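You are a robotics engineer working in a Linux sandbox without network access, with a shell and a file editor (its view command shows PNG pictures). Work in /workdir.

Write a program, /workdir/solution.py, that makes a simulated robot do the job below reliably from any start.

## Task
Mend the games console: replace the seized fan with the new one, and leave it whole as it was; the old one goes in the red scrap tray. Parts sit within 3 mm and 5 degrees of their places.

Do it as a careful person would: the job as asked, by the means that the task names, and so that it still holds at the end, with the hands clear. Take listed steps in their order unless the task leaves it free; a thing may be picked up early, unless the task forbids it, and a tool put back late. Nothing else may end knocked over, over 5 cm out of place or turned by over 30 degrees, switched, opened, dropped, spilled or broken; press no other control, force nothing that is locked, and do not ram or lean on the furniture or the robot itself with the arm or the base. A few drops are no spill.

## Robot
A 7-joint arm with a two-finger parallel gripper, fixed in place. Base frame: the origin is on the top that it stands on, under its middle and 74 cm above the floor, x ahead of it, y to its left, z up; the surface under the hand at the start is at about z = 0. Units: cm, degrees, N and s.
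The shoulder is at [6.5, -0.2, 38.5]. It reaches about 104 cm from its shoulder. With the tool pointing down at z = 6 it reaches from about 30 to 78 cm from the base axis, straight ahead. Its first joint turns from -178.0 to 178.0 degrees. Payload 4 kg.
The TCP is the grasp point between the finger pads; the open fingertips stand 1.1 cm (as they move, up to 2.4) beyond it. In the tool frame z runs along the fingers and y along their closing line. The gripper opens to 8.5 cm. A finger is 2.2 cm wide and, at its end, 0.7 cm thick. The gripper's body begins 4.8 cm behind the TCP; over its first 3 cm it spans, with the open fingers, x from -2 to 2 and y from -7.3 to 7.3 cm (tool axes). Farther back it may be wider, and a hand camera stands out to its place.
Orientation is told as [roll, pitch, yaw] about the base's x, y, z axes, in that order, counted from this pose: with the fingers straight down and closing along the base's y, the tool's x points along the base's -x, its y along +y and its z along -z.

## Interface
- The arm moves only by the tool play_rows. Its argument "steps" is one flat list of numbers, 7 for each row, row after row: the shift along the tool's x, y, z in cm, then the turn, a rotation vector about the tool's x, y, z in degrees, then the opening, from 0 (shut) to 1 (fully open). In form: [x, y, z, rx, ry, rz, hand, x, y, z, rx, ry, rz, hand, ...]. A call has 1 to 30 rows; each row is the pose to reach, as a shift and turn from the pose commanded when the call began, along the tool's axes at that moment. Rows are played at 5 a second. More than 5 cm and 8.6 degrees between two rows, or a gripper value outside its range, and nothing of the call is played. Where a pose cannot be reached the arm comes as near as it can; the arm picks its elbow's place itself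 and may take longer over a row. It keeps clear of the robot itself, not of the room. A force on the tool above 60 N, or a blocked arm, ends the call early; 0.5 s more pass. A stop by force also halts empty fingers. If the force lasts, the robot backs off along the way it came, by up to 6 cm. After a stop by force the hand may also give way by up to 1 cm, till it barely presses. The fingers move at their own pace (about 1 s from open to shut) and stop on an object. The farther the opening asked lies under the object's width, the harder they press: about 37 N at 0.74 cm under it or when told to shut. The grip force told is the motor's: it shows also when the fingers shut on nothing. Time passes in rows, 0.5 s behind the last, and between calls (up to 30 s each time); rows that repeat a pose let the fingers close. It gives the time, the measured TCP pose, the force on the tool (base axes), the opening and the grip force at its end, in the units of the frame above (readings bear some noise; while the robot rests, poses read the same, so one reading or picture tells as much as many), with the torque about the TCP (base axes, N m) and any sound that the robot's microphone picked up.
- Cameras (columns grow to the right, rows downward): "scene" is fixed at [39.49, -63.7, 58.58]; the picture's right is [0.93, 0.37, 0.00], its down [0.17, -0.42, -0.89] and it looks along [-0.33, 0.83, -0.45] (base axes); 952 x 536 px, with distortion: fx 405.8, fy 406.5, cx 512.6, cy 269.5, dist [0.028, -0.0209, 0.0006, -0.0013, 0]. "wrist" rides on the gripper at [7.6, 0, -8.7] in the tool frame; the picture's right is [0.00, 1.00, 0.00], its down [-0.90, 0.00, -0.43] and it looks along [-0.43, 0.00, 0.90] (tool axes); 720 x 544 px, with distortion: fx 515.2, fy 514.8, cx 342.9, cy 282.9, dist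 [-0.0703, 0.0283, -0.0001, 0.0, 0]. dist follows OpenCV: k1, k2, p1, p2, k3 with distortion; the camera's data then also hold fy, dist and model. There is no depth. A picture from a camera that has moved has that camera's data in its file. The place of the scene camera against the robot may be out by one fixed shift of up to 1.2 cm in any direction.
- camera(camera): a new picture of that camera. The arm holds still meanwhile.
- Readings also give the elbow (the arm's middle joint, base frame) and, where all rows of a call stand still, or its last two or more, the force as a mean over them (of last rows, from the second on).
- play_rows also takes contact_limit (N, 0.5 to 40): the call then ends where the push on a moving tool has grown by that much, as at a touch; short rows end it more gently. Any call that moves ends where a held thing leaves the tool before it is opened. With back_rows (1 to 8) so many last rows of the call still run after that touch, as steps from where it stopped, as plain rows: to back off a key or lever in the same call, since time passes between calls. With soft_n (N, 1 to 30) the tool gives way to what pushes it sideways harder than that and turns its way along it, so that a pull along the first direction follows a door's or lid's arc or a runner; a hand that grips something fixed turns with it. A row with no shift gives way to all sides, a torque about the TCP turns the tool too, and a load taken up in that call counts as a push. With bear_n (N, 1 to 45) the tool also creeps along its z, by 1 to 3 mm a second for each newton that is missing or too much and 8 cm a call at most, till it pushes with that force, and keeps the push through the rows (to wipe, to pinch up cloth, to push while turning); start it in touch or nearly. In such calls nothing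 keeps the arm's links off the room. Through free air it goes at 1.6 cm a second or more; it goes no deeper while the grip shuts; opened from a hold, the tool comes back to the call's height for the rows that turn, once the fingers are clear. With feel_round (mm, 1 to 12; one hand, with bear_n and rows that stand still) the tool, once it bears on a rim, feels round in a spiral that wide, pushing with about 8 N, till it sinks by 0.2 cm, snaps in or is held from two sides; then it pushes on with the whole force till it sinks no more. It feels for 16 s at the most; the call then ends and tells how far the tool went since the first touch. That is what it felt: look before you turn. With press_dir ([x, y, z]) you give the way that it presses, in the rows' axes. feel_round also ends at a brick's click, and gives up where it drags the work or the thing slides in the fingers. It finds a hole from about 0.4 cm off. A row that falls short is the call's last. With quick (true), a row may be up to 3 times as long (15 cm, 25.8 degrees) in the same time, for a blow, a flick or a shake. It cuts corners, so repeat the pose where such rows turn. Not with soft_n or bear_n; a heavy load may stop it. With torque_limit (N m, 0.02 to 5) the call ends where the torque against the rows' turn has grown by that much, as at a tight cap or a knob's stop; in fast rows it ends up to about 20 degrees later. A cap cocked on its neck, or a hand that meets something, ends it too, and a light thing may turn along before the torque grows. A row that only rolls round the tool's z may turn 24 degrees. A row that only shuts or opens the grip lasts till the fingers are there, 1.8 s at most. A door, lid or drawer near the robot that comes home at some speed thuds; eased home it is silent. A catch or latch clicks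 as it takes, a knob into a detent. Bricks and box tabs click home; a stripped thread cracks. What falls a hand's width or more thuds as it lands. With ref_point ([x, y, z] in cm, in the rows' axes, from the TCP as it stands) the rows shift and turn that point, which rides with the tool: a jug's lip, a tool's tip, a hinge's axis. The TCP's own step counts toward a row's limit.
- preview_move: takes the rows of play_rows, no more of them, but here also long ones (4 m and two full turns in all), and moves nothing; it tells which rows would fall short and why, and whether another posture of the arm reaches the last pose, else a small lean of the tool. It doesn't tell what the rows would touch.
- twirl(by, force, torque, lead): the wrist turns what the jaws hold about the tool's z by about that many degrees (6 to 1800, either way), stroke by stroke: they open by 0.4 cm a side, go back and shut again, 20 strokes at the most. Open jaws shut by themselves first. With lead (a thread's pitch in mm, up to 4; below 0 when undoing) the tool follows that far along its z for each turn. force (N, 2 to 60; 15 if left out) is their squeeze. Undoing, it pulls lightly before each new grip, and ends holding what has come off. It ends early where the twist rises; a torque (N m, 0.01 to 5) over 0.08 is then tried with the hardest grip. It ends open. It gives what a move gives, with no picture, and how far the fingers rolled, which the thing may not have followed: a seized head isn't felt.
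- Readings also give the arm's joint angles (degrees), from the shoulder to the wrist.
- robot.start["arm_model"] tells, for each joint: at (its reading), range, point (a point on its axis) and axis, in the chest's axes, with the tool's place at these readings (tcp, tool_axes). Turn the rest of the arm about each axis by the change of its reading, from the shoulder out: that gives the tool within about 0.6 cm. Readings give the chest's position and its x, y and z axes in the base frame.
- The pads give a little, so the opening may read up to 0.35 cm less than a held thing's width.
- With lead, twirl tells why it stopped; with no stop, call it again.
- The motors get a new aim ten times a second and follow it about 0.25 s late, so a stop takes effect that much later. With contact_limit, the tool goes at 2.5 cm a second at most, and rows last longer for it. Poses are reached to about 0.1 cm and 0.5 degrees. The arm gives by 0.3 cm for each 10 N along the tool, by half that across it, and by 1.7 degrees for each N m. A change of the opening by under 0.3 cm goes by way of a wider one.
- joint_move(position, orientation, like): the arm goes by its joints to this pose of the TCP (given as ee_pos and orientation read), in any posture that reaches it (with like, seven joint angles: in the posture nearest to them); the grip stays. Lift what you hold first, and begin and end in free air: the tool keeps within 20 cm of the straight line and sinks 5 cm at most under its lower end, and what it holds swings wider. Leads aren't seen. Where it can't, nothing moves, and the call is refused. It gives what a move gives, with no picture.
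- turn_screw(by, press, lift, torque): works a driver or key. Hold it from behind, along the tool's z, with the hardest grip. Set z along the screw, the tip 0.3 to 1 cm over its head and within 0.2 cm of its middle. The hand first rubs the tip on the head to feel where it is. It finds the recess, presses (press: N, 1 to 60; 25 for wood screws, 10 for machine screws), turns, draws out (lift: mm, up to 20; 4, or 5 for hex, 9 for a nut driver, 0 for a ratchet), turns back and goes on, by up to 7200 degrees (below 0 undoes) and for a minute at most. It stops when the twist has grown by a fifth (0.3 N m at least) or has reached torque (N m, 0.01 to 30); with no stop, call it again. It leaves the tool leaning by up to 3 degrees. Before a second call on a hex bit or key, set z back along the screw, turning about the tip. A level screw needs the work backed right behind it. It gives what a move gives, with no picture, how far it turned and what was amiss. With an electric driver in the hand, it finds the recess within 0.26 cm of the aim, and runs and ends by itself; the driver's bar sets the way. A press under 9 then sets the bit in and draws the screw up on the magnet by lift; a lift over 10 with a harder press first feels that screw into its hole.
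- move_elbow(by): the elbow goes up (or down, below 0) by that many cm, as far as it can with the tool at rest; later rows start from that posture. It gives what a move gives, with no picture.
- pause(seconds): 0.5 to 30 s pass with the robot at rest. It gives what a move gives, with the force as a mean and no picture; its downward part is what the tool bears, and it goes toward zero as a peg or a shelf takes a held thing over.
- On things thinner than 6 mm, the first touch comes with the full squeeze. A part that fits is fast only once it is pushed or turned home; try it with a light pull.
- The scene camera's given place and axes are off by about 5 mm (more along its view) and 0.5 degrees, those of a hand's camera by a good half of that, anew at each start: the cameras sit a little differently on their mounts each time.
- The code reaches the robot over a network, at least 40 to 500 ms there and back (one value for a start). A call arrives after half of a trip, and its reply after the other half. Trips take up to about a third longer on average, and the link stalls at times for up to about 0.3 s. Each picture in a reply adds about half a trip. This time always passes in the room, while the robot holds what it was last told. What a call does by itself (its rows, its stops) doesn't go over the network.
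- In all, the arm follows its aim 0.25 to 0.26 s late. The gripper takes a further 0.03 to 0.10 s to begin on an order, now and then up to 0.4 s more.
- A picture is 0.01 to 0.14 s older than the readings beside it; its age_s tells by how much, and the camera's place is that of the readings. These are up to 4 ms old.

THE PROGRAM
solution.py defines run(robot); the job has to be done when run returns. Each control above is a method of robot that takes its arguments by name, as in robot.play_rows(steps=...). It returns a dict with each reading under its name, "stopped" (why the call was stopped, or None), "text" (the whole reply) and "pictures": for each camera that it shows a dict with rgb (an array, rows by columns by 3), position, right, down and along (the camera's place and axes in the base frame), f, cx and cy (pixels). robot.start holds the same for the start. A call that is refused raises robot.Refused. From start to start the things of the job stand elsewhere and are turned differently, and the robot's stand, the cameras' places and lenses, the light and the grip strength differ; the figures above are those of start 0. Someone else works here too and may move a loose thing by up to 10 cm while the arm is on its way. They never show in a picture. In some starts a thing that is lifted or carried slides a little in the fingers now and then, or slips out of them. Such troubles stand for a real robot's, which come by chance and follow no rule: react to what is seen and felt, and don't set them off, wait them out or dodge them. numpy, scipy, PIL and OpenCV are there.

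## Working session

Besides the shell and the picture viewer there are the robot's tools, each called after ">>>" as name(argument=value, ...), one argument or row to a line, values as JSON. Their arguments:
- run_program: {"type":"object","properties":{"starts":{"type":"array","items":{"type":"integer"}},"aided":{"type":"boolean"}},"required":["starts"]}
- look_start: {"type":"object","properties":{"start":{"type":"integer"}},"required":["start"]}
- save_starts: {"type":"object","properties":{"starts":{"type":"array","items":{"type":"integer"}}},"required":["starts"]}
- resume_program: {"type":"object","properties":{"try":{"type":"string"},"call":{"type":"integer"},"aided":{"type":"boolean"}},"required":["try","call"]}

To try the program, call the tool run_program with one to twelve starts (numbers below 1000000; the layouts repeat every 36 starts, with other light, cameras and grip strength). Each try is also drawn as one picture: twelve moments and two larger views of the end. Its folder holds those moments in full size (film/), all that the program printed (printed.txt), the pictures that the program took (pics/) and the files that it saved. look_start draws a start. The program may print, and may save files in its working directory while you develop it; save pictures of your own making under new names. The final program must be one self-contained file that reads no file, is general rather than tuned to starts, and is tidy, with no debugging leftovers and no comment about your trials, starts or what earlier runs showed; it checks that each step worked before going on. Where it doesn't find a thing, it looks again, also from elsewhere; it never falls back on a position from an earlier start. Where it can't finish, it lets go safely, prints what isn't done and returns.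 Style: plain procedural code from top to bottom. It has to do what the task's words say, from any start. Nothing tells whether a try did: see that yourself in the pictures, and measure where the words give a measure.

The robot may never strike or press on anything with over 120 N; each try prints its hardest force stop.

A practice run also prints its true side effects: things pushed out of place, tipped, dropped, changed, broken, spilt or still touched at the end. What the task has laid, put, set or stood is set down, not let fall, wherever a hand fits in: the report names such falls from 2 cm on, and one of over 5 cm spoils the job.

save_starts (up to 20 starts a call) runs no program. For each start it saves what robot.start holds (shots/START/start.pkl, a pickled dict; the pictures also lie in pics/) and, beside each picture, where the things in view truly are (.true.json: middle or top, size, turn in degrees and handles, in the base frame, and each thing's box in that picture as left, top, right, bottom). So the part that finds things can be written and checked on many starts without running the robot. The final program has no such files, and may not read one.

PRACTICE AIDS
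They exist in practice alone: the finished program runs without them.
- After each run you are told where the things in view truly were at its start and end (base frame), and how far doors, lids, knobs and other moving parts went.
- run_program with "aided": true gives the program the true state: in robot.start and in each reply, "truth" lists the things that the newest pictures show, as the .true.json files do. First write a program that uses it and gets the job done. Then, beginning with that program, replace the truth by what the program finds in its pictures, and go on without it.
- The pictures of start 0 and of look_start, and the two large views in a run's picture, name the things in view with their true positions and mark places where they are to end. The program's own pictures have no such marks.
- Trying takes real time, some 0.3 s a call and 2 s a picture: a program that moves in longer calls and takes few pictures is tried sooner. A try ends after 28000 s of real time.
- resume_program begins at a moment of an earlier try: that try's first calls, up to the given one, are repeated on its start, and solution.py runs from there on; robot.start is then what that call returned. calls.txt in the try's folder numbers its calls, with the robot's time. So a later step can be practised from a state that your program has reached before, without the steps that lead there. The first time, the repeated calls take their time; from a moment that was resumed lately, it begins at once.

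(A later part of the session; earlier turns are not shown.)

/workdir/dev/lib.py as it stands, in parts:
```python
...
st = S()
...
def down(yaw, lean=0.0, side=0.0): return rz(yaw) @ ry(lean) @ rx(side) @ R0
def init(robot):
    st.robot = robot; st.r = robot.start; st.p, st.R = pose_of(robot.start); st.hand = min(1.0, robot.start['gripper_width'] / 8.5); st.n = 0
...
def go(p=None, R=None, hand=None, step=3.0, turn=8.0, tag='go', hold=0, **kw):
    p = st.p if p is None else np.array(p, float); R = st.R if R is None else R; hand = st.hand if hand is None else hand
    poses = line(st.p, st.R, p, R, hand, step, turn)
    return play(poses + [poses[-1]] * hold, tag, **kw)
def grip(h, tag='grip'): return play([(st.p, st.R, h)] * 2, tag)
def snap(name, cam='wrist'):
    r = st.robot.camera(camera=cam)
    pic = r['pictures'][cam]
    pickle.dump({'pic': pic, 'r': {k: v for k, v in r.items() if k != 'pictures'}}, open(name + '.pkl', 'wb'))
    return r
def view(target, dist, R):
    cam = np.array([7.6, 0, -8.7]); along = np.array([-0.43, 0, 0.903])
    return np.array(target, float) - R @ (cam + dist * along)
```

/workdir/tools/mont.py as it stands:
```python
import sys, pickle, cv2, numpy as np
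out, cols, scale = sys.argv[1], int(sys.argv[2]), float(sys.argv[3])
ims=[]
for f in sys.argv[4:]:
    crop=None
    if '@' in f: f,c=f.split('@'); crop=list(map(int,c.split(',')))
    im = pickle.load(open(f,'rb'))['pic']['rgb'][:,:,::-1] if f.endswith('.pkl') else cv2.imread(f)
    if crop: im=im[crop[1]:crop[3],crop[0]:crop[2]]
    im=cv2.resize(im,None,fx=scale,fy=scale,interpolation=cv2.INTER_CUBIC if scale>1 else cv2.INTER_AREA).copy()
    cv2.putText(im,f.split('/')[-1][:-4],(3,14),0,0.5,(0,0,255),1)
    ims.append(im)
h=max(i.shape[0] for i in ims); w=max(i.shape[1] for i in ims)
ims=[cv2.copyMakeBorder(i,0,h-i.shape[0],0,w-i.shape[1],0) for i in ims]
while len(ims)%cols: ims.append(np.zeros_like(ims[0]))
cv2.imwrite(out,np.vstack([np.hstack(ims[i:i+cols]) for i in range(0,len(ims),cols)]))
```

View /workdir/view/m.png

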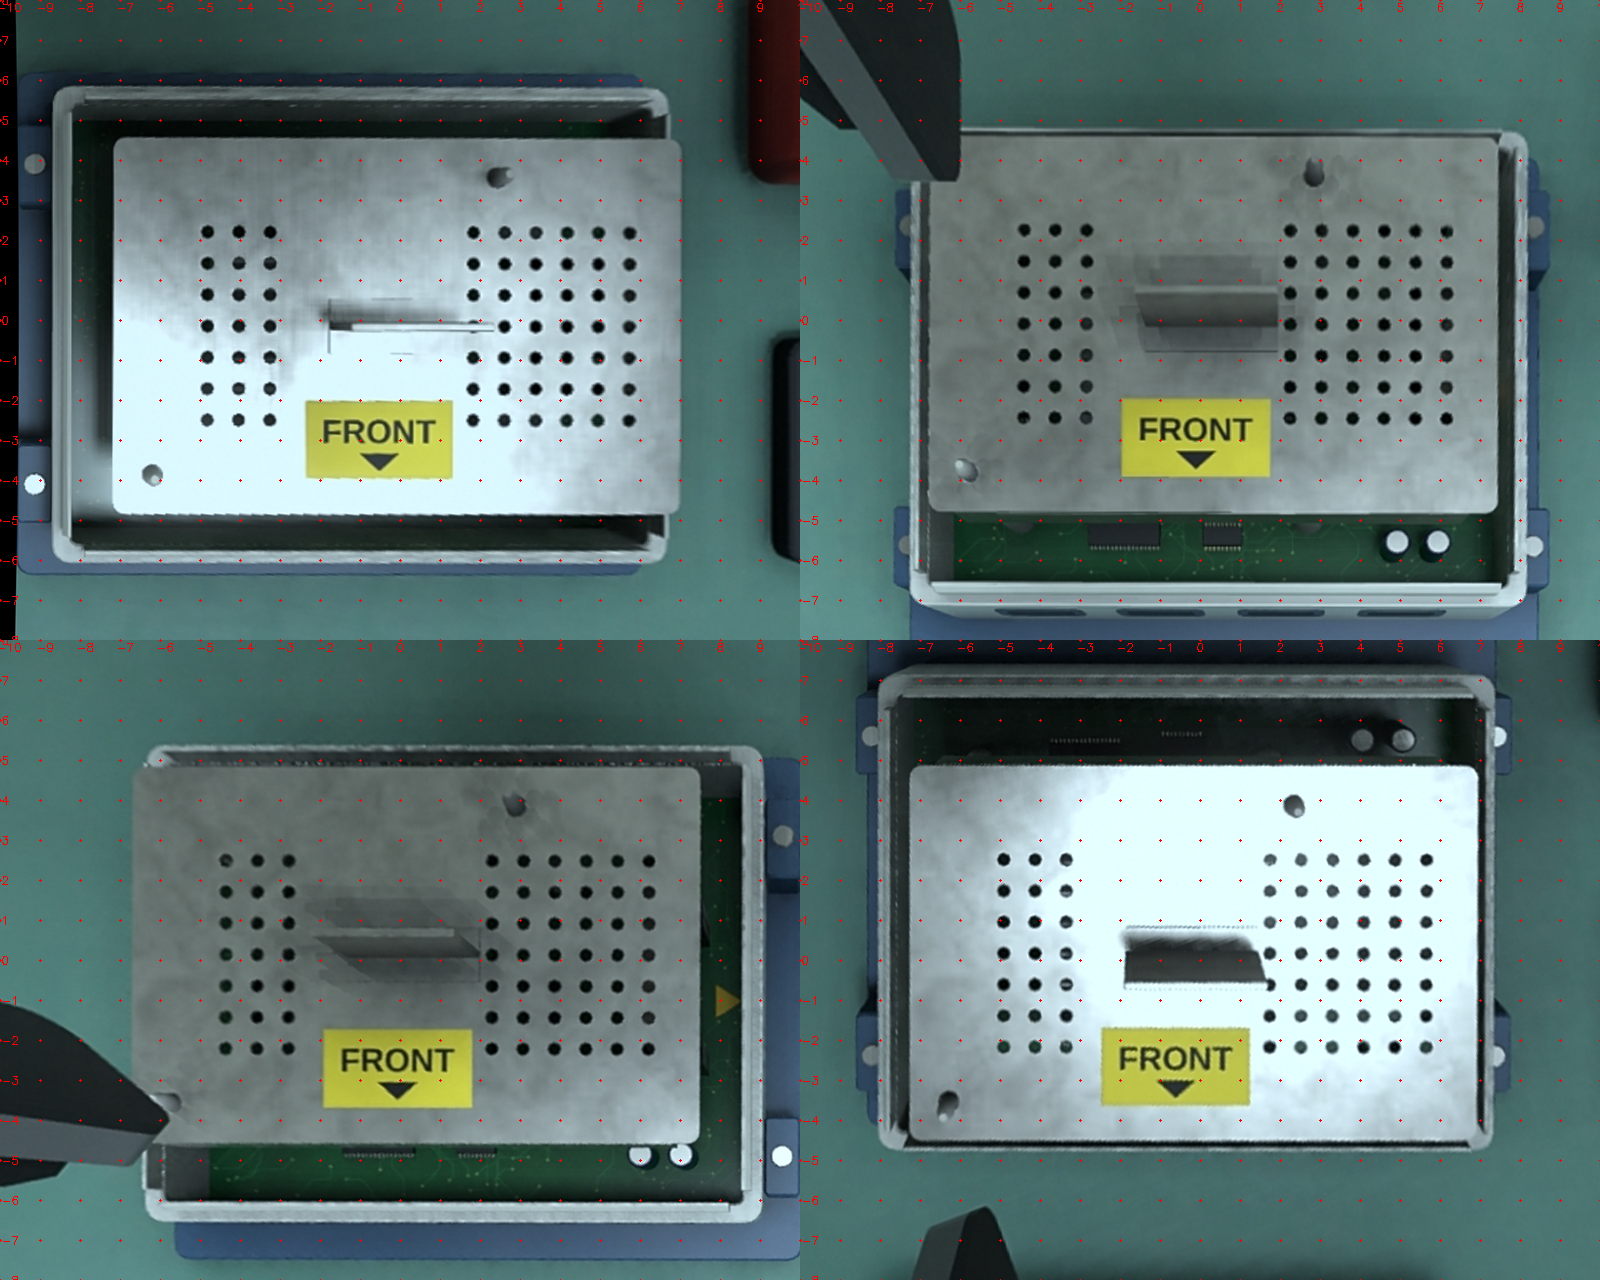

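```bash
cd /workdir; cat > dev/e3.py <<'E'
def run(robot):
    init(robot)
    C = np.array([27.3, 68.0, 0])
    R = down(-90)
    go(C + [0, 0, 12], R, hand=0.3)
    snap('d0')
    go(C + [0, 0, 6], step=0.3, contact_limit=3, tag='touch shield')
    go(st.p + [0, 0, 0.25])
    snap('d1')
    grip(0.0)
    snap('d2')
    for k in range(3):
        go(st.p + [0, 0, 0.4], step=0.2, hold=2, tag='lift')
    go(st.p + [0, 0, 3], step=1, hold=2, tag='lift')
    snap('d3')
    go(st.p + [0, -10, 0], step=2)
    go([8, 50, st.p[2]], step=2)
    go(st.p + [0, 0, -12], step=0.5, contact_limit=2, tag='set')
    snap('d4')
    grip(0.3)
    snap('d5')
    go([st.p[0], st.p[1], 20])
    snap('d6')
    print(st.r.get('truth'))
    R = down(-90); go(view(C + [0, -3, 3], 22, R), R, hand=1); snap('e0')
    R = down(-45); go(view(C + [0, -3, 3], 22, R), R); snap('e1')
    R = down(0); go(view(C + [0, -3, 3], 22, R), R); snap('e2')
    R = down(50); go(view(C + [0, -3, 3], 22, R), R); snap('e3')
    R = down(50, -15); go(view(C + [0, -5, 3], 20, R), R); snap('e4')
    R = down(-50); go(view(C + [0, -3, 3], 22, R), R)
    R = down(-160); go(view(C + [0, -3, 3], 22, R), R); snap('e5')
    R = down(-90); go(C + [0, -6.2, 11], R); snap('e6')
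    R = down(-90, 20); go(view(C + [0, -5, 3], 20, R), R); snap('e7')
    print(st.r.get('truth'))
E
cat dev/lib.py dev/e3.py > solution.py
```

```text
(no output)
```

>>> resume_program(
  try="runs/007_start1",
  call=31,
  aided=true,
)

```text
start 1: the program ran to its end; ended at 107 s after 37 calls; force stops 0; side effects: none; picture: runs/008_start1/film.png
truly, at the start (base frame, cm): new fan middle [26.0, 43.3, 2.0], turned 174.0 degrees; console lid middle [27.3, 68.0, 6.3], turned -90.0 degrees; red scrap tray top [36.3, 49.0, 0.4], turned -90.0 degrees; fan holder middle [23.3, 50.5, 0.9], turned -90.0 degrees
truly, at the end (base frame, cm): new fan middle [26.0, 43.3, 2.0], turned 174.0 degrees; steel shield middle [8.0, 50.1, 1.3], turned -90.0 degrees; console lid middle [6.5, 68.1, 3.1], turned -90.0 degrees; seized fan middle [27.3, 61.8, 3.4], turned -90.0 degrees; red scrap tray top [36.3, 49.0, 0.4], turned -90.0 degrees; fan holder middle [23.3, 50.5, 0.9], turned -90.0 degrees; red scrap tray middle [36.3, 49.0, 1.3], turned -90.0 degrees; leaflet middle [55.1, 67.1, 13.3], turned -93.0 degrees
e': [11.0, 9.0, 2.5], 'yaw': -90.0, 'tilt': 0, 'foot_top_z': [0.0, 2.5]}]
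go t=84.0 [27.33, 66.7, 14.13] [-0.2, -0.2, -90.0] F [-0.3, 0.7, 0.6] T [-0.05, 0.02, -0.04] w 8.49 0.1 stop None J [74.4, 70.3, 9.2, 33.7, -9.0, 76.7, 20.8]
go t=86.3 [26.03, 66.22, 14.12] [-0.1, 0.0, -44.9] F [1.3, -0.2, 0.2] T [0.0, 0.05, 0.01] w 8.49 0.0 stop None J [74.0, 68.2, 3.5, 38.4, -3.4, 73.5, 63.3]
go t=88.7 [25.49, 64.95, 14.07] [0.0, 0.1, 0.0] F [-0.3, 0.7, 0.0] T [0.01, 0.01, 0.01] w 8.49 0.1 stop None J [71.3, 65.8, -5.6, 44.5, 5.4, 69.9, 104.5]
go t=91.3 [26.11, 63.45, 14.13] [0.2, -0.1, 50.1] F [0.1, -1.1, -0.1] T [-0.04, 0.04, 0.0] w 8.49 0.0 stop None J [66.5, 64.5, -16.4, 49.4, 15.8, 67.7, 150.3]
go t=93.8 [25.07, 60.29, 11.71] [0.2, -14.7, 49.8] F [1.1, 0.4, -0.2] T [-0.05, -0.02, 0.02] w 8.49 0.1 stop None J [68.2, 54.2, -13.0, 81.1, 29.3, 35.3, 132.6]
go t=98.2 [26.15, 66.36, 14.06] [-0.3, 0.2, -49.9] F [-0.8, 0.6, 0.0] T [-0.01, -0.04, 0.01] w 8.49 0.1 stop None J [72.9, 68.8, 0.0, 37.3, -0.3, 74.1, 57.3]
go t=101.8 [28.96, 65.63, 14.12] [-0.2, -0.2, -159.9] F [-0.3, 0.6, 0.5] T [-0.02, -0.03, 0.03] w 8.49 0.0 stop None J [75.6, 69.2, 18.7, 37.3, -18.4, 75.4, -43.8]
go t=104.6 [27.28, 61.63, 11.03] [0.1, 0.1, -90.0] F [-0.7, 0.6, -0.3] T [0.02, -0.01, -0.02] w 8.49 0.0 stop None J [73.0, 63.5, 5.5, 55.7, -5.5, 61.0, 22.1]
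go t=106.3 [27.24, 60.59, 12.11] [0.0, 19.8, -89.9] F [0.6, 0.5, 0.5] T [0.01, 0.01, 0.02] w 8.49 0.1 stop None J [69.1, 51.9, 3.8, 85.6, -24.5, 26.1, 43.4]
[{'name': 'new fan', 'centre': [26.0, 43.3, 2.0], 'size': [1.2, 4.0, 4.0], 'yaw': 174.0, 'tilt': 0, 'foot_top_z': [0.0, 4.0]}, {'name': 'steel shield', 'centre': [8.0, 50.1, 1.3], 'size': [14.5, 9.6, 2.6], 'yaw': -90.0, 'tilt': 0, 'foot_top_z': [0.0, 2.6]}, {'name': 'console lid', 'centre': [6.5, 68.1, 3.1], 'size': [17.6, 13.6, 6.1], 'yaw': -90.0, 'tilt': 0, 'foot_top_z': [0.0, 6.1]}, {'name': 'seized fan', 'centre': [27.3, 61.8, 3.4], 'size': [1.2, 4.0, 4.0], 'yaw': -90.0, 'tilt': 0, 'foot_top_z': [1.4, 5.4]}, {'name': 'red scrap tray', 'top': [36.3, 49.0, 0.4], 'size': [10.0, 8.0], 'yaw': -90.0}, {'name': 'fan holder', 'centre': [23.3, 50.5, 0.9], 'size': [6.0, 7.2, 1.8], 'yaw': -90.0, 'tilt': 0, 'foot_top_z': [0.0, 1.8]}, {'name': 'red scrap tray', 'centre': [36.3, 49.0, 1.3], 'size': [11.0, 9.0, 2.5], 'yaw': -90.0, 'tilt': 0, 'foot_top_z': [0.0, 2.5]}, {'name': 'leaflet', 'centre': [55.1, 67.1, 13.3], 'size': [42.0, 19.3, 26.5], 'yaw': -93.0, 'tilt': 0, 'foot_top_z': [0.0, 26.5]}]
```

```bash
cd /workdir; R=$(ls -d runs/*_start1* | tail -1); echo $R; cut -c1-130 $R/printed.txt | head -24;  python3 tools/mont.py view/m.png 3 0.85 $R/d2.pkl $R/d6.pkl $R/e0.pkl $R/e2.pkl $R/e4.pkl $R/e6.pkl
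```

```text
runs/008_start1
go t=52.8 [27.2, 68.02, 11.96] [0.1, -0.1, -89.6] F [0.2, 0.0, -0.5] T [-0.01, -0.01, -0.05] w 2.57 0.1 stop None J [74.9, 74.6, 1
touch shield t=57.0 [27.28, 68.0, 7.96] [0.1, -0.1, -89.8] F [-1.5, -0.2, 1.0] T [0.0, 0.02, -0.01] w 2.57 0.0 stop stopped in row
     | stopped in row 16: the force on the tool changed by as much as was asked; the commanded pose now lies on the row's line, as
go t=58.0 [27.29, 68.04, 8.16] [0.1, -0.1, -89.8] F [0.2, -0.2, 1.0] T [0.01, 0.03, 0.03] w 2.57 0.0 stop None J [74.8, 77.2, 10.4
grip t=60.0 [27.28, 68.02, 8.13] [0.1, -0.1, -89.8] F [-0.1, -0.2, -0.4] T [0.01, -0.02, 0.03] w 0.21 23.3 stop None J [74.8, 77.3
     | mean force: [0.06, -0.09, 0.15]
lift t=62.1 [27.23, 68.04, 8.46] [0.2, -0.2, -89.9] F [0.7, -1.6, -1.9] T [-0.06, -0.01, -0.01] w 0.21 23.3 stop None J [74.9, 77.
     | mean force: [0.92, -1.4, -1.91]
lift t=63.9 [27.28, 68.01, 8.91] [0.1, -0.1, -89.8] F [0.1, 0.8, -1.6] T [-0.01, -0.04, 0.04] w 0.21 23.5 stop None J [74.8, 76.6,
     | mean force: [-0.25, 0.14, -1.02]
lift t=65.6 [27.22, 68.09, 9.34] [0.1, -0.1, -89.8] F [-0.6, 0.7, -1.8] T [-0.01, 0.02, -0.03] w 0.21 23.2 stop None J [74.8, 76.4
     | mean force: [-0.08, -0.17, -1.52]
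lift t=67.3 [27.25, 68.04, 12.39] [0.1, -0.1, -89.8] F [-0.8, 1.0, -1.4] T [0.03, 0.0, 0.01] w 0.21 22.9 stop None J [74.7, 74.3, 
     | mean force: [-0.27, 0.23, -1.0]
go t=69.4 [27.4, 57.92, 12.33] [0.1, 0.0, -89.8] F [0.0, 0.5, -0.6] T [0.0, -0.02, -0.01] w 0.21 23.1 stop None J [73.6, 57.9, 8.5
go t=72.3 [8.01, 49.98, 12.5] [0.2, 0.0, -89.8] F [-0.7, 0.3, -1.0] T [-0.01, -0.02, -0.02] w 0.21 23.1 stop None J [93.2, 45.8, 8
set t=77.0 [7.96, 50.13, 3.57] [0.1, -0.1, -89.8] F [-0.3, 0.5, -0.2] T [-0.12, 0.01, 0.03] w 0.21 23.1 stop stopped in row 20: th
     | stopped in row 20: the force on the tool changed by as much as was asked; the commanded pose now lies on the row's line, as
grip t=78.8 [7.96, 50.11, 3.57] [0.1, -0.1, -89.8] F [-0.4, -0.4, -0.1] T [0.0, 0.0, -0.01] w 2.59 0.0 stop None J [92.3, 56.1, 7.
     | mean force: [-0.05, -0.06, -0.26]
go t=81.1 [7.79, 50.02, 20.1] [0.1, 0.0, -89.7] F [0.3, -0.1, 0.2] T [-0.01, 0.01, -0.01] w 2.59 0.1 stop None J [93.9, 38.4, 9.6,
[{'name': 'new fan', 'centre': [26.0, 43.3, 2.0], 'size': [1.2, 4.0, 4.0], 'yaw': 174.0, 'tilt': 0, 'foot_top_z': [0.0, 4.0]}, {'n
go t=84.0 [27.33, 66.7, 14.13] [-0.2, -0.2, -90.0] F [-0.3, 0.7, 0.6] T [-0.05, 0.02, -0.04] w 8.49 0.1 stop None J [74.4, 70.3, 9
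go t=86.3 [26.03, 66.22, 14.12] [-0.1, 0.0, -44.9] F [1.3, -0.2, 0.2] T [0.0, 0.05, 0.01] w 8.49 0.0 stop None J [74.0, 68.2, 3.5,
```

View /workdir/view/m.png

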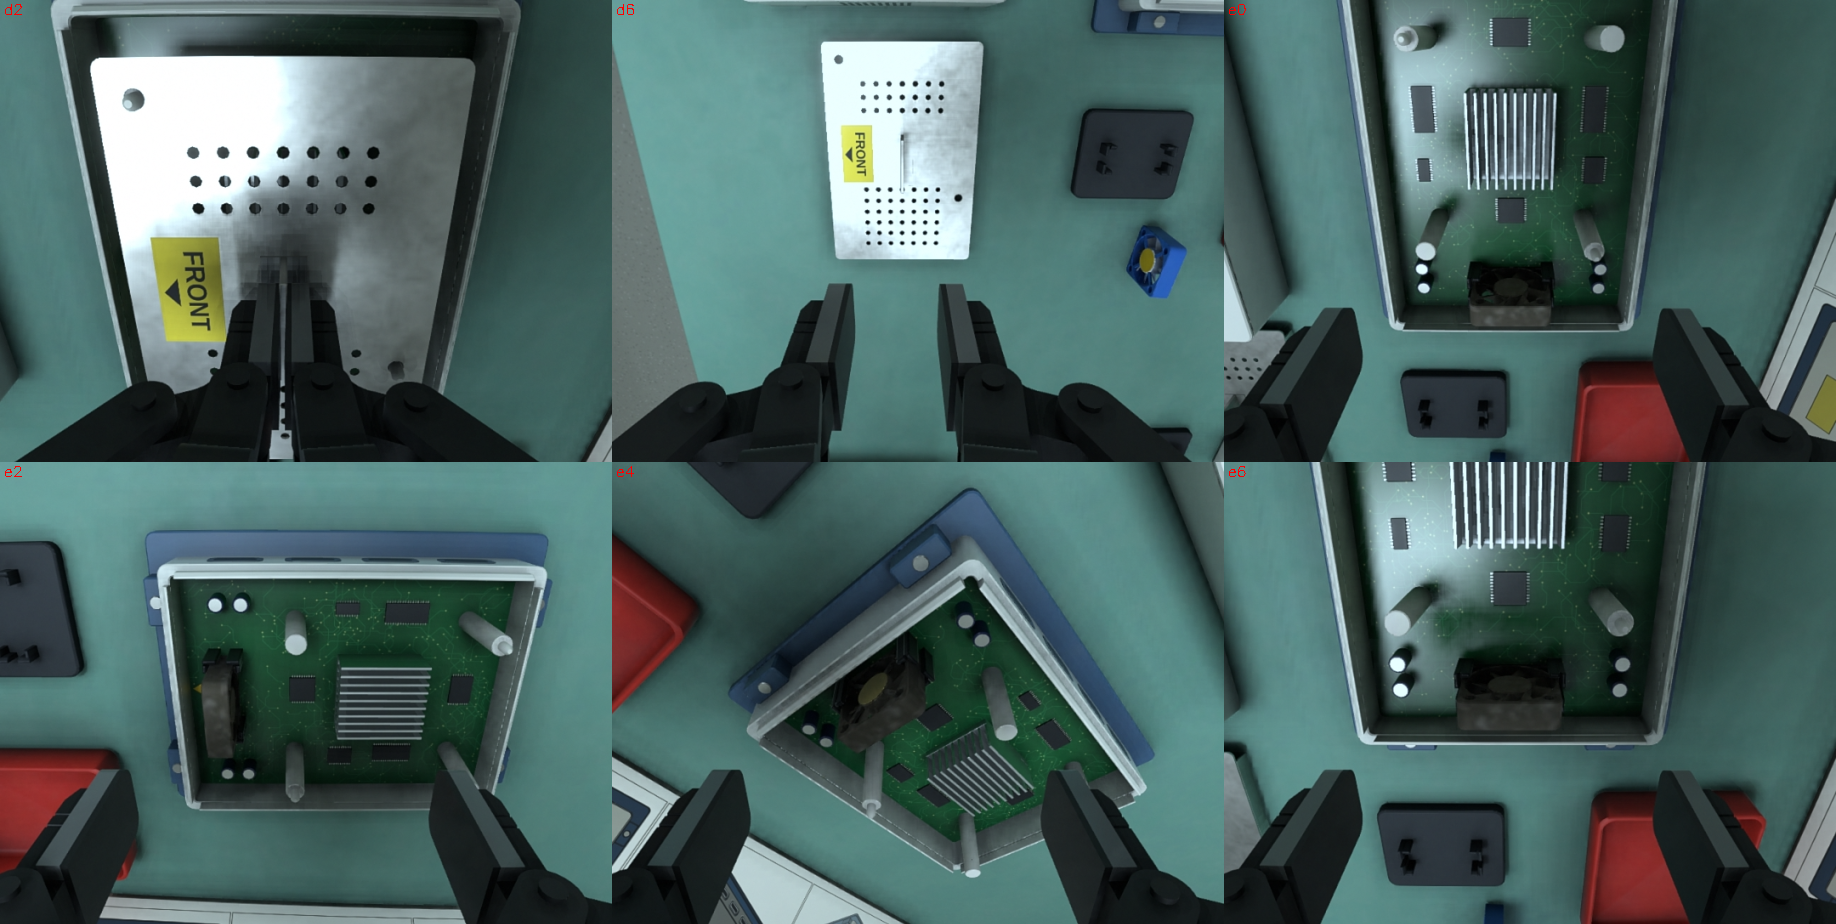

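```bash
cd /workdir; tail -2 runs/008_start1/calls.txt; cat > dev/e4.py <<'E'
def run(robot):
    init(robot)
    C = np.array([27.3, 68.0, 0])
    R = down(-90)
    go(C + [0, -6.2, 11], R, hand=0.65)
    go(C + [0, -6.2, 6.2], step=0.5, contact_limit=3, tag='down')
    snap('g0')
    grip(0.0)
    snap('g1')
    for k in range(5):
        go(st.p + [0, 0, 0.25], step=0.2, hold=2, tag='lift')
    go(st.p + [0, 0, 3], step=1, hold=2, tag='lift')
    snap('g2')
    go([36.3, 49, st.p[2]], step=2)
    snap('g3')
    go(st.p + [0, 0, -8], step=0.5, contact_limit=2, tag='set')
    grip(0.65)
    go([st.p[0], st.p[1], 14])
    snap('g4')
    print(st.r.get('truth'))
    R = down(-90); go(view(C + [0, -6.2, 2], 17, R), R, hand=1); snap('h0')
    R = down(0); go(view(C + [0, -6.2, 2], 17, R), R); snap('h2')
    R = down(50); go(view(C + [0, -6.2, 2], 17, R), R); snap('h3')
    R = down(-50); go(view(C + [0, -6.2, 2], 17, R), R); snap('h1')
    R = down(-90, 25); go(view(C + [0, -6.2, 2], 20, R), R); snap('h4')
    R = down(0); go([26, 43.3, 16], R)
    R = down(0, -25); go(view([26, 43.3, 2], 16, R), R); snap('n0')
    R = down(0); go([26, 43.3, 16], R)
    R = down(-180); go([26, 43.3, 16], down(-90)); go([26, 43.3, 16], R)
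    R = down(-180, -25); go(view([26, 43.3, 2], 16, R), R); snap('n1')
    R = down(-180); go([26, 43.3, 16], R)
    snap('n2', 'scene')
    print(st.r.get('truth'))
E
cat dev/lib.py dev/e4.py > solution.py
```

```text
67 106.3 s play_rows
68 106.6 s camera
```

>>> resume_program(
  try="runs/008_start1",
  call=68,
  aided=true,
)

```text
start 1: the program ran to its end; ended at 162 s after 38 calls; force stops 0; side effects: none; picture: runs/009_start1/film.png
truly, at the start (base frame, cm): new fan middle [26.0, 43.3, 2.0], turned 174.0 degrees; console lid middle [27.3, 68.0, 6.3], turned -90.0 degrees; red scrap tray top [36.3, 49.0, 0.4], turned -90.0 degrees; fan holder middle [23.3, 50.5, 0.9], turned -90.0 degrees
truly, at the end (base frame, cm): new fan middle [26.0, 43.3, 2.0], turned 174.0 degrees; steel shield middle [8.0, 50.1, 1.3], turned -90.0 degrees; console lid middle [6.5, 68.1, 3.1], turned -90.0 degrees; seized fan middle [36.3, 48.9, 2.4], turned -90.0 degrees; red scrap tray top [36.3, 49.0, 0.4], turned -90.0 degrees; fan holder middle [23.3, 50.5, 0.9], turned -90.0 degrees; red scrap tray middle [36.3, 49.0, 1.3], turned -90.0 degrees; peg holder middle [27.6, 21.5, 1.2], turned -90.0 degrees; leaflet middle [55.1, 67.1, 13.3], turned -93.0 degrees; arcade stick case middle [28.3, 1.0, 4.5], turned -90.0 degrees
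 [0.0, -0.01, 0.02] w 8.47 0.0 stop None J [69.4, 65.8, -3.0, 55.0, 3.1, 59.3, 57.7]
go t=144.3 [27.32, 58.74, 10.98] [0.2, 25.0, -89.7] F [-0.3, -0.4, -0.8] T [0.03, 0.01, 0.01] w 8.47 0.2 stop None J [58.7, 51.7, -10.1, 94.5, -14.4, 12.0, 40.4]
go t=147.8 [25.96, 43.33, 16.07] [0.0, 0.1, 0.2] F [1.5, -0.6, 0.2] T [0.0, 0.09, 0.0] w 8.47 0.1 stop None J [50.6, 42.6, -22.7, 98.2, 22.1, 43.7, 96.1]
go t=149.3 [24.24, 43.36, 7.46] [-0.3, -24.8, 0.0] F [-0.4, 0.4, -0.2] T [-0.02, -0.01, 0.03] w 8.47 0.0 stop None J [89.4, 51.2, 9.5, 108.4, 44.7, 24.9, 54.8]
go t=151.3 [26.0, 43.24, 15.97] [0.0, -0.3, 0.3] F [-0.3, 0.3, 0.1] T [-0.01, -0.03, 0.0] w 8.47 0.1 stop None J [50.1, 42.8, -23.8, 98.5, 23.8, 43.6, 94.6]
go t=154.5 [26.03, 43.36, 16.06] [-0.1, 0.0, -89.9] F [0.9, -0.7, 0.4] T [0.03, 0.02, 0.01] w 8.47 0.1 stop None J [65.3, 40.1, 0.5, 98.8, -0.7, 41.2, 25.7]
go t=157.6 [26.03, 43.33, 16.02] [0.0, -0.1, -179.9] F [0.6, 0.5, 0.1] T [0.02, 0.02, -0.03] w 8.47 0.0 stop None J [81.0, 41.7, 25.0, 99.5, -23.9, 44.2, -44.1]
go t=159.1 [27.78, 43.43, 7.59] [0.1, -25.1, -179.8] F [0.1, -0.2, -0.4] T [0.06, 0.02, -0.02] w 8.47 0.1 stop None J [58.1, 59.3, 12.5, 82.6, -34.2, 61.3, -27.2]
go t=161.1 [25.98, 43.33, 16.18] [0.0, 0.0, -179.8] F [0.3, -0.7, -0.4] T [0.02, -0.02, -0.07] w 8.47 0.1 stop None J [81.3, 41.5, 25.1, 99.5, -23.7, 44.4, -44.2]
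[{'name': 'new fan', 'centre': [26.0, 43.3, 2.0], 'size': [1.2, 4.0, 4.0], 'yaw': 174.0, 'tilt': 0, 'foot_top_z': [0.0, 4.0]}, {'name': 'steel shield', 'centre': [8.0, 50.1, 1.3], 'size': [14.5, 9.6, 2.6], 'yaw': -90.0, 'tilt': 0, 'foot_top_z': [0.0, 2.6]}, {'name': 'console lid', 'centre': [6.5, 68.1, 3.1], 'size': [17.6, 13.6, 6.1], 'yaw': -90.0, 'tilt': 0, 'foot_top_z': [0.0, 6.1]}, {'name': 'seized fan', 'centre': [36.3, 48.9, 2.4], 'size': [1.2, 4.0, 4.0], 'yaw': -90.0, 'tilt': 0, 'foot_top_z': [0.4, 4.4]}, {'name': 'red scrap tray', 'top': [36.3, 49.0, 0.4], 'size': [10.0, 8.0], 'yaw': -90.0}, {'name': 'fan holder', 'centre': [23.3, 50.5, 0.9], 'size': [6.0, 7.2, 1.8], 'yaw': -90.0, 'tilt': 0, 'foot_top_z': [0.0, 1.8]}, {'name': 'red scrap tray', 'centre': [36.3, 49.0, 1.3], 'size': [11.0, 9.0, 2.5], 'yaw': -90.0, 'tilt': 0, 'foot_top_z': [0.0, 2.5]}, {'name': 'leaflet', 'centre': [55.1, 67.1, 13.3], 'size': [42.0, 19.3, 26.5], 'yaw': -93.0, 'tilt': 0, 'foot_top_z': [0.0, 26.5]}, {'name': 'arcade stick case', 'centre': [28.3, 1.0, 4.5], 'size': [28.0, 17.6, 8.9], 'yaw': -90.0, 'tilt': 0, 'foot_top_z': [0.0, 8.9]}]
```

```bash
cd /workdir; R=runs/009_start1; cut -c1-130 $R/printed.txt | head -22;  python3 tools/mont.py view/m.png 4 1.6 $R/g1.pkl@200,160,490,450 $R/g2.pkl@200,160,490,450 $R/n0.pkl@200,140,490,430 $R/n1.pkl@200,140,490,430 $R/h0.pkl@200,140,490,430 $R/h2.pkl@200,140,490,430 $R/h3.pkl@200,140,490,430 $R/h4.pkl@200,140,490,430; python3 - <<'E'
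import cv2,numpy as np
im=cv2.imread('/workdir/view/m.png'); cv2.imwrite('/workdir/view/m.png',(255*(im/255.)**0.6).astype(np.uint8))
E
```

```text
go t=106.6 [27.35, 61.84, 11.01] [0.0, 0.0, -90.2] F [0.1, 0.0, -0.6] T [-0.02, -0.02, -0.05] w 5.53 0.1 stop None J [73.3, 63.8, 
down t=109.4 [27.26, 61.91, 6.22] [-0.1, 0.1, -90.2] F [-0.5, -0.1, -0.2] T [0.04, -0.02, 0.01] w 5.53 0.1 stop None J [73.2, 68.0
grip t=111.2 [27.27, 61.92, 6.27] [-0.1, 0.1, -90.2] F [0.5, 0.5, -0.6] T [0.01, 0.03, 0.03] w 4.0 28.8 stop None J [73.2, 67.9, 5
     | mean force: [0.04, -0.09, 0.39]
lift t=113.1 [27.27, 61.91, 6.49] [-0.1, 0.1, -90.2] F [0.3, -0.8, -0.9] T [0.0, -0.02, 0.0] w 4.0 29.0 stop None J [73.2, 67.7, 5
     | mean force: [0.19, -0.24, -0.23]
lift t=114.7 [27.35, 61.97, 6.7] [-0.1, 0.1, -90.2] F [0.0, 0.5, -0.2] T [-0.03, 0.01, 0.0] w 4.0 28.5 stop None J [73.1, 67.6, 5.
     | mean force: [-0.23, 0.01, -0.49]
lift t=116.2 [27.29, 61.88, 6.99] [-0.1, 0.1, -90.2] F [0.4, 1.2, 0.1] T [0.0, -0.03, 0.0] w 4.0 28.8 stop None J [73.2, 67.3, 5.9
     | mean force: [0.05, -0.08, 0.03]
lift t=117.8 [27.36, 61.97, 7.19] [-0.1, 0.1, -90.2] F [-1.4, 1.0, 0.5] T [0.0, 0.06, -0.01] w 4.0 28.4 stop None J [73.1, 67.2, 5
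     | mean force: [-0.05, 0.01, 0.01]
lift t=119.3 [27.35, 61.91, 7.51] [-0.1, 0.1, -90.2] F [-0.5, -0.9, -0.3] T [0.04, 0.0, -0.02] w 4.0 29.0 stop None J [73.1, 66.9,
     | mean force: [0.04, -0.29, -0.13]
lift t=121.0 [27.23, 61.94, 10.45] [-0.1, 0.1, -90.2] F [0.8, -0.1, 0.6] T [-0.01, 0.01, 0.03] w 4.0 29.4 stop None J [73.2, 64.3,
     | mean force: [-0.06, 0.05, -0.06]
go t=123.7 [36.22, 49.02, 10.47] [-0.2, 0.2, -90.2] F [-0.1, 0.3, -1.6] T [-0.01, -0.01, 0.01] w 4.0 28.5 stop None J [60.6, 54.8,
set t=127.2 [36.27, 49.07, 5.27] [-0.1, 0.1, -90.2] F [-0.4, 0.1, -0.9] T [-0.02, 0.01, 0.04] w 4.0 28.8 stop stopped in row 12: t
     | stopped in row 12: the force on the tool changed by as much as was asked; the commanded pose now lies on the row's line, as
grip t=128.7 [36.28, 49.07, 5.27] [-0.1, 0.1, -90.2] F [0.0, 0.3, 1.1] T [-0.02, -0.02, 0.0] w 5.6 0.0 stop None J [60.3, 60.0, 4.
     | mean force: [-0.11, 0.17, 0.09]
go t=130.1 [36.18, 49.16, 13.91] [-0.1, 0.1, -90.2] F [-0.4, -0.4, 0.0] T [0.03, 0.01, 0.03] w 5.6 0.0 stop None J [60.3, 51.8, 3.
```

View /workdir/view/m.png

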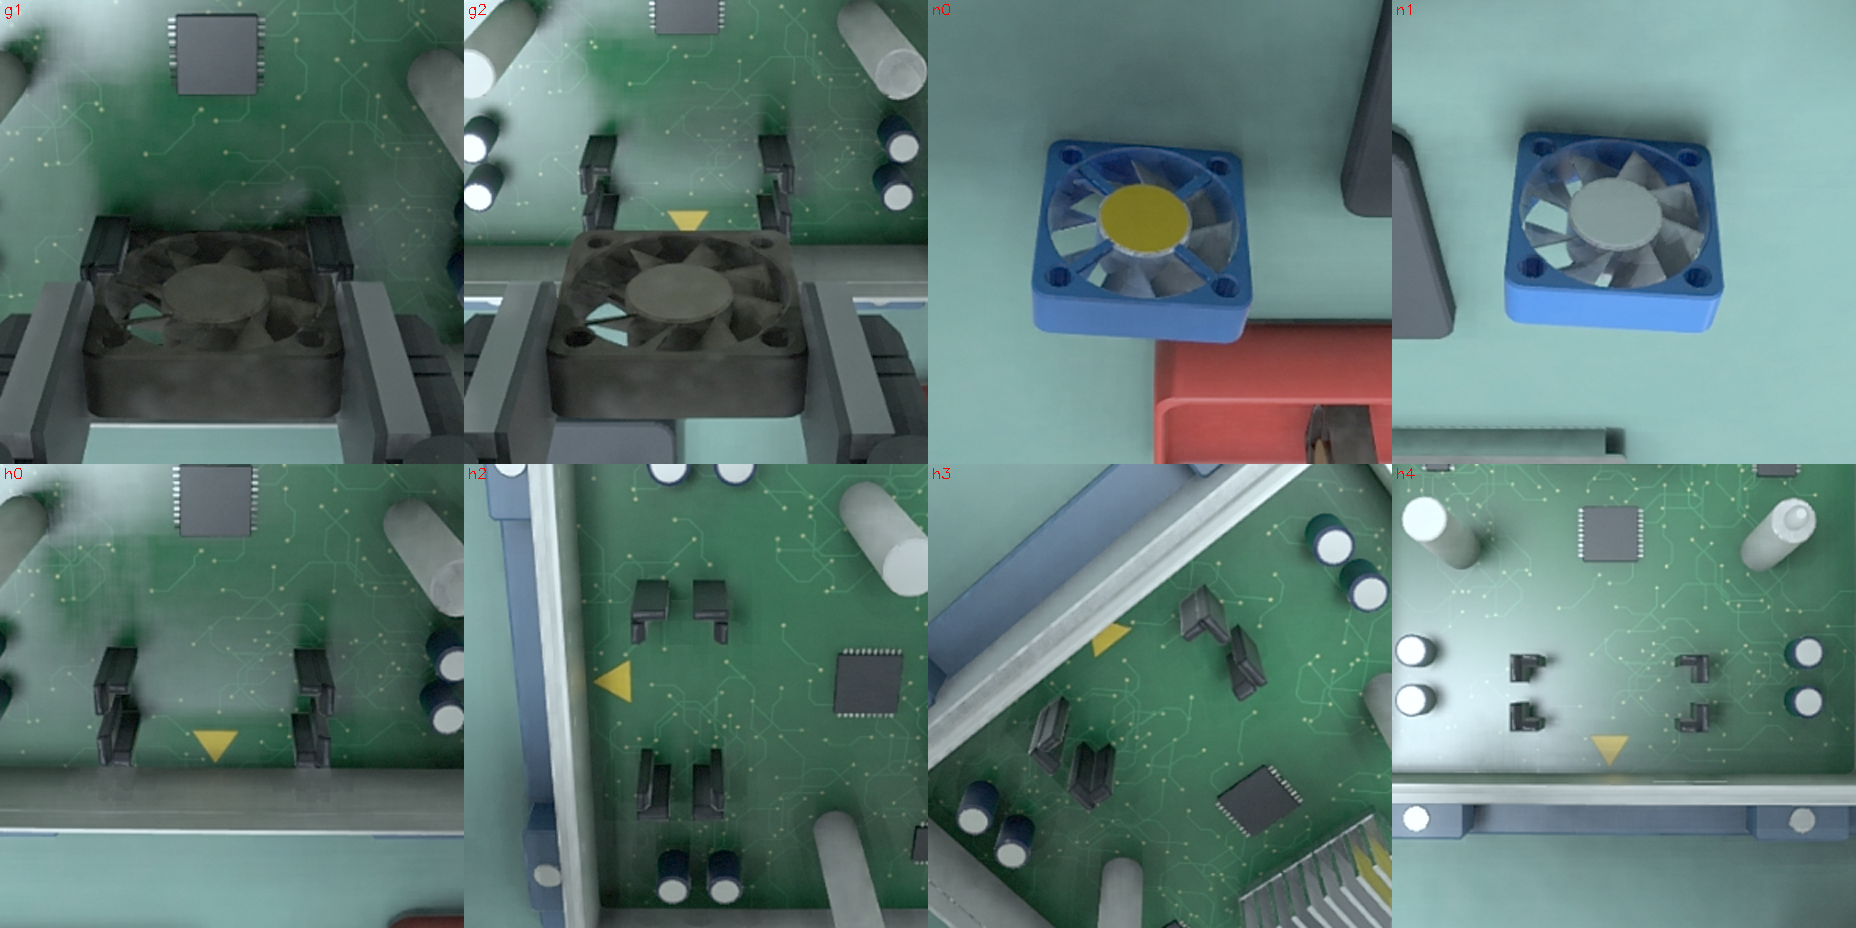

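```bash
cd /workdir; tail -1 runs/009_start1/calls.txt; cat > dev/e5.py <<'E'
def tr(*names):
    st.r = st.robot.camera(camera='scene')
    for t in st.r['truth']:
        if t['name'] in names and 'centre' in t: print('   TRUTH', t['name'], t['centre'], t['yaw'], t['tilt'])
def run(robot):
    init(robot)
    C = np.array([27.3, 68.0, 0])
    R = down(-186)
    go([26, 43.3, 9], R, hand=0.65)
    go([26, 43.3, 4.8], step=0.5, contact_limit=3, tag='down')
    snap('i0')
    grip(0.0)
    go([26, 43.3, 11], step=1)
    snap('i1')
    R = down(-90)
    go(C + [0, -6.2, 11], R)
    go(C + [0, -6.2, 8.5], R, hold=1)
    snap('i2')
    go(C + [0, -6.2, 5.5], step=0.3, contact_limit=4, tag='insert')
    snap('i3')
    grip(0.65)
    go(C + [0, -6.2, 12], R)
    snap('i4'); tr('new fan')
    go([8, 50.1, 12], hand=0.3)
    go([8, 50.1, 3.6], step=1); grip(0)
    go([8, 50.1, 11], step=1); snap('j0')
    go(C + [0, 0, 11]); go(C + [0, 0, 9.8], hold=1); snap('j1')
    go(C + [0, 0, 7.5], step=0.3, contact_limit=4, tag='shield on'); snap('j2')
    grip(0.3); go(C + [0, 0, 14]); snap('j3'); tr('steel shield')
    go([7, 68.1, 14], hand=0.65); go([7, 68.1, 7.05], step=1); grip(0)
    go([7, 68.1, 15.5], step=1); go(C + [0.5, 0, 15.5]); snap('k0'); snap('k0s', 'scene')
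    go(C + [0.5, 0, 12], step=1, hold=1)
    go(C + [0.5, 0, 9.5], step=0.3, contact_limit=4, tag='lid on'); tr('console lid')
    for k in range(4):
        go(st.p + [0, 0, -0.15], step=0.1, hold=2, tag='press')
    tr('console lid')
    grip(0.65); go(C + [0, 0, 16]); snap('k1'); tr('console lid')
E
cat dev/lib.py dev/e5.py > solution.py
```

```text
106 161.3 s camera
```

>>> resume_program(
  try="runs/009_start1",
  call=106,
  aided=true,
)

```text
start 1: the program ran to its end; ended at 227 s after 48 calls; force stops 0; side effects: none; picture: runs/010_start1/film.png
truly, at the start (base frame, cm): new fan middle [26.0, 43.3, 2.0], turned 174.0 degrees; console lid middle [27.3, 68.0, 6.3], turned -90.0 degrees; red scrap tray top [36.3, 49.0, 0.4], turned -90.0 degrees; fan holder middle [23.3, 50.5, 0.9], turned -90.0 degrees
truly, at the end (base frame, cm): console lid middle [27.3, 68.0, 6.4], turned -90.0 degrees; seized fan middle [36.2, 49.0, 2.4], turned -90.0 degrees; red scrap tray top [36.3, 49.0, 0.4], turned -90.0 degrees; fan holder middle [23.3, 50.5, 0.9], turned -90.0 degrees; red scrap tray middle [36.3, 49.0, 1.3], turned -90.0 degrees; leaflet middle [55.1, 67.1, 13.3], turned -93.0 degrees
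89.4, 71.8, 1.5, 43.8, -1.8, 64.5, 1.9]
grip t=205.6 [7.03, 68.22, 7.06] [-0.2, -0.1, -90.0] F [-0.3, -0.2, 0.3] T [0.03, -0.01, 0.02] w 3.41 28.7 stop None J [89.4, 71.7, 1.5, 44.1, -1.8, 64.4, 1.9]
     | mean force: [-0.13, -0.16, 0.18]
go t=208.2 [7.03, 68.11, 15.45] [-0.2, -0.2, -90.0] F [0.2, -0.4, -1.6] T [0.03, 0.0, -0.01] w 3.41 28.6 stop None J [89.3, 65.4, 1.2, 42.3, -1.3, 72.5, 1.7]
go t=210.4 [27.75, 67.94, 15.5] [-0.2, -0.1, -89.9] F [0.6, -0.3, -0.8] T [-0.01, -0.02, 0.0] w 3.41 29.3 stop None J [72.1, 73.2, 0.3, 24.4, -0.4, 82.6, 18.1]
go t=212.8 [27.79, 68.01, 12.02] [-0.2, -0.1, -90.0] F [0.1, -0.6, -0.8] T [0.02, 0.01, 0.0] w 3.41 29.1 stop None J [72.1, 75.3, 0.2, 26.2, -0.3, 78.8, 18.1]
lid on t=215.2 [27.85, 68.16, 10.4] [-0.2, -0.1, -89.9] F [-0.4, 0.2, -0.5] T [0.0, 0.03, -0.04] w 3.41 28.8 stop stopped in row 8: the force on the tool changed by as much as was asked; the commanded pose now lies on the row's line, as far along as the tool got J [72.1, 76.7, 0.1, 25.7, -0.3, 77.7, 18.1]
     | stopped in row 8: the force on the tool changed by as much as was asked; the commanded pose now lies on the row's line, as far along as the tool got
   TRUTH console lid [27.3, 68.0, 6.4] -90.0 0
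press t=217.0 [27.79, 68.09, 10.38] [-0.2, 0.0, -89.9] F [0.7, 2.5, 0.8] T [0.01, -0.01, 0.03] w 3.41 29.0 stop None J [72.1, 76.4, 0.1, 26.4, -0.3, 77.2, 18.1]
     | mean force: [0.95, 1.7, 1.38]
press t=218.6 [27.79, 68.11, 10.37] [-0.2, -0.1, -89.9] F [0.9, -0.6, 5.0] T [-0.05, -0.05, 0.05] w 3.41 29.0 stop None J [72.1, 76.6, 0.1, 26.0, -0.3, 77.5, 18.1]
     | mean force: [0.09, -0.93, 5.02]
press t=220.1 [27.78, 68.12, 10.37] [-0.2, -0.1, -89.9] F [0.7, -2.0, 6.8] T [-0.02, 0.0, 0.0] w 3.41 28.8 stop None J [72.1, 76.7, 0.1, 25.9, -0.3, 77.6, 18.1]
     | mean force: [0.23, -1.06, 6.27]
press t=221.6 [27.8, 68.13, 10.36] [-0.3, -0.1, -89.9] F [0.0, -1.0, 8.1] T [-0.12, 0.04, 0.03] w 3.41 28.7 stop None J [72.1, 76.7, 0.1, 26.0, -0.3, 77.5, 18.1]
     | mean force: [-0.31, -0.65, 8.25]
   TRUTH console lid [27.3, 68.0, 6.4] -90.0 0
grip t=224.8 [27.78, 68.12, 10.38] [-0.2, -0.1, -89.9] F [-0.1, -0.2, 0.0] T [0.0, 0.02, 0.0] w 5.54 0.1 stop None J [72.1, 76.6, 0.1, 26.0, -0.3, 77.5, 18.0]
     | mean force: [0.09, -0.02, -0.22]
     | heard: snap
go t=226.1 [27.21, 67.83, 15.85] [-0.2, -0.1, -90.0] F [0.6, 0.4, -1.1] T [0.0, 0.02, 0.01] w 5.54 0.0 stop None J [72.4, 72.2, -0.1, 26.1, -0.1, 81.8, 17.6]
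   TRUTH console lid [27.3, 68.0, 6.4] -90.0 0
```

```bash
cd /workdir; R=$(ls -d runs/*_start1* | tail -1); echo $R; cut -c1-120 $R/printed.txt | grep -v "^go\|stopped in row" 
```

```text
runs/010_start1
down t=164.7 [25.98, 43.32, 4.66] [0.1, 0.0, 174.0] F [0.0, 0.3, -0.5] T [0.03, -0.01, 0.04] w 5.6 0.1 stop None J [78.1
grip t=166.6 [25.95, 43.37, 4.64] [0.1, 0.0, 174.0] F [-0.3, -0.3, -0.1] T [0.02, -0.03, 0.01] w 3.99 28.8 stop None J [
     | mean force: [-0.14, -0.14, 0.3]
insert t=176.7 [27.26, 61.76, 6.06] [0.1, 0.1, -89.9] F [1.4, -1.5, -0.2] T [-0.01, -0.03, -0.03] w 3.99 27.9 stop stopp
grip t=178.6 [27.28, 61.89, 6.03] [0.1, 0.1, -89.9] F [1.0, -0.2, -0.6] T [0.0, 0.01, -0.01] w 5.59 0.1 stop None J [72.
     | mean force: [0.22, -0.25, 0.31]
   TRUTH new fan [27.3, 61.8, 3.4] -90.0 0
grip t=187.0 [8.03, 50.1, 3.66] [-0.2, -0.1, -89.9] F [-0.2, -0.3, -1.0] T [0.04, -0.05, 0.01] w 0.2 23.6 stop None J [8
     | mean force: [0.03, 0.02, 0.17]
shield on t=195.9 [27.31, 68.0, 8.21] [-0.2, -0.1, -90.0] F [-0.4, -0.7, -1.6] T [0.05, -0.02, 0.0] w 0.2 22.9 stop stop
grip t=197.8 [27.33, 68.13, 8.23] [-0.2, -0.1, -90.0] F [-0.1, 0.2, -0.5] T [-0.01, -0.02, -0.01] w 2.61 0.0 stop None J
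     | mean force: [-0.2, -0.3, -0.07]
   TRUTH steel shield [27.3, 68.0, 5.9] -90.0 0
grip t=205.6 [7.03, 68.22, 7.06] [-0.2, -0.1, -90.0] F [-0.3, -0.2, 0.3] T [0.03, -0.01, 0.02] w 3.41 28.7 stop None J [
     | mean force: [-0.13, -0.16, 0.18]
lid on t=215.2 [27.85, 68.16, 10.4] [-0.2, -0.1, -89.9] F [-0.4, 0.2, -0.5] T [0.0, 0.03, -0.04] w 3.41 28.8 stop stoppe
   TRUTH console lid [27.3, 68.0, 6.4] -90.0 0
press t=217.0 [27.79, 68.09, 10.38] [-0.2, 0.0, -89.9] F [0.7, 2.5, 0.8] T [0.01, -0.01, 0.03] w 3.41 29.0 stop None J [
     | mean force: [0.95, 1.7, 1.38]
press t=218.6 [27.79, 68.11, 10.37] [-0.2, -0.1, -89.9] F [0.9, -0.6, 5.0] T [-0.05, -0.05, 0.05] w 3.41 29.0 stop None 
     | mean force: [0.09, -0.93, 5.02]
press t=220.1 [27.78, 68.12, 10.37] [-0.2, -0.1, -89.9] F [0.7, -2.0, 6.8] T [-0.02, 0.0, 0.0] w 3.41 28.8 stop None J [
     | mean force: [0.23, -1.06, 6.27]
press t=221.6 [27.8, 68.13, 10.36] [-0.3, -0.1, -89.9] F [0.0, -1.0, 8.1] T [-0.12, 0.04, 0.03] w 3.41 28.7 stop None J 
     | mean force: [-0.31, -0.65, 8.25]
   TRUTH console lid [27.3, 68.0, 6.4] -90.0 0
grip t=224.8 [27.78, 68.12, 10.38] [-0.2, -0.1, -89.9] F [-0.1, -0.2, 0.0] T [0.0, 0.02, 0.0] w 5.54 0.1 stop None J [72
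     | mean force: [0.09, -0.02, -0.22]
     | heard: snap
   TRUTH console lid [27.3, 68.0, 6.4] -90.0 0
```

```bash
cd /workdir; tail -14 runs/010_start1/calls.txt; cat > dev/e6.py <<'E'
def tr(*names):
    st.r = st.robot.camera(camera='scene')
    for t in st.r['truth']:
        if t['name'] in names and 'centre' in t: print('   TRUTH', t['name'], t['centre'], t['yaw'], t['tilt'], t['foot_top_z'])
def run(robot):
    init(robot); st.hand = 0
    C = np.array([27.3, 68.0, 0])
    go(C + [0.5, 0, 9.5], down(-90), step=0.3, contact_limit=4, tag='lid on'); tr('console lid')
    for k in range(7):
        go(st.p + [0, 0, -0.15], step=0.2, hold=2, tag='press')
    tr('console lid')
    p = st.p.copy(); p[2] = st.r['ee_pos'][2]
    go(p, hold=2, tag='ease'); tr('console lid')
    grip(0.65); tr('console lid')
    grip(0)
    for k in range(6):
        go(st.p + [0, 0, 0.08], step=0.2, hold=2, tag='pull')
    tr('console lid')
E
cat dev/lib.py dev/e6.py > solution.py
```

```text
141 210.7 s camera
142 211.0 s camera
143 212.8 s play_rows
144 215.2 s play_rows
145 215.4 s camera
146 217.0 s play_rows
147 218.6 s play_rows
148 220.1 s play_rows
149 221.6 s play_rows
150 221.9 s camera
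151 224.8 s play_rows
152 226.1 s play_rows
153 226.3 s camera
154 226.7 s camera
```

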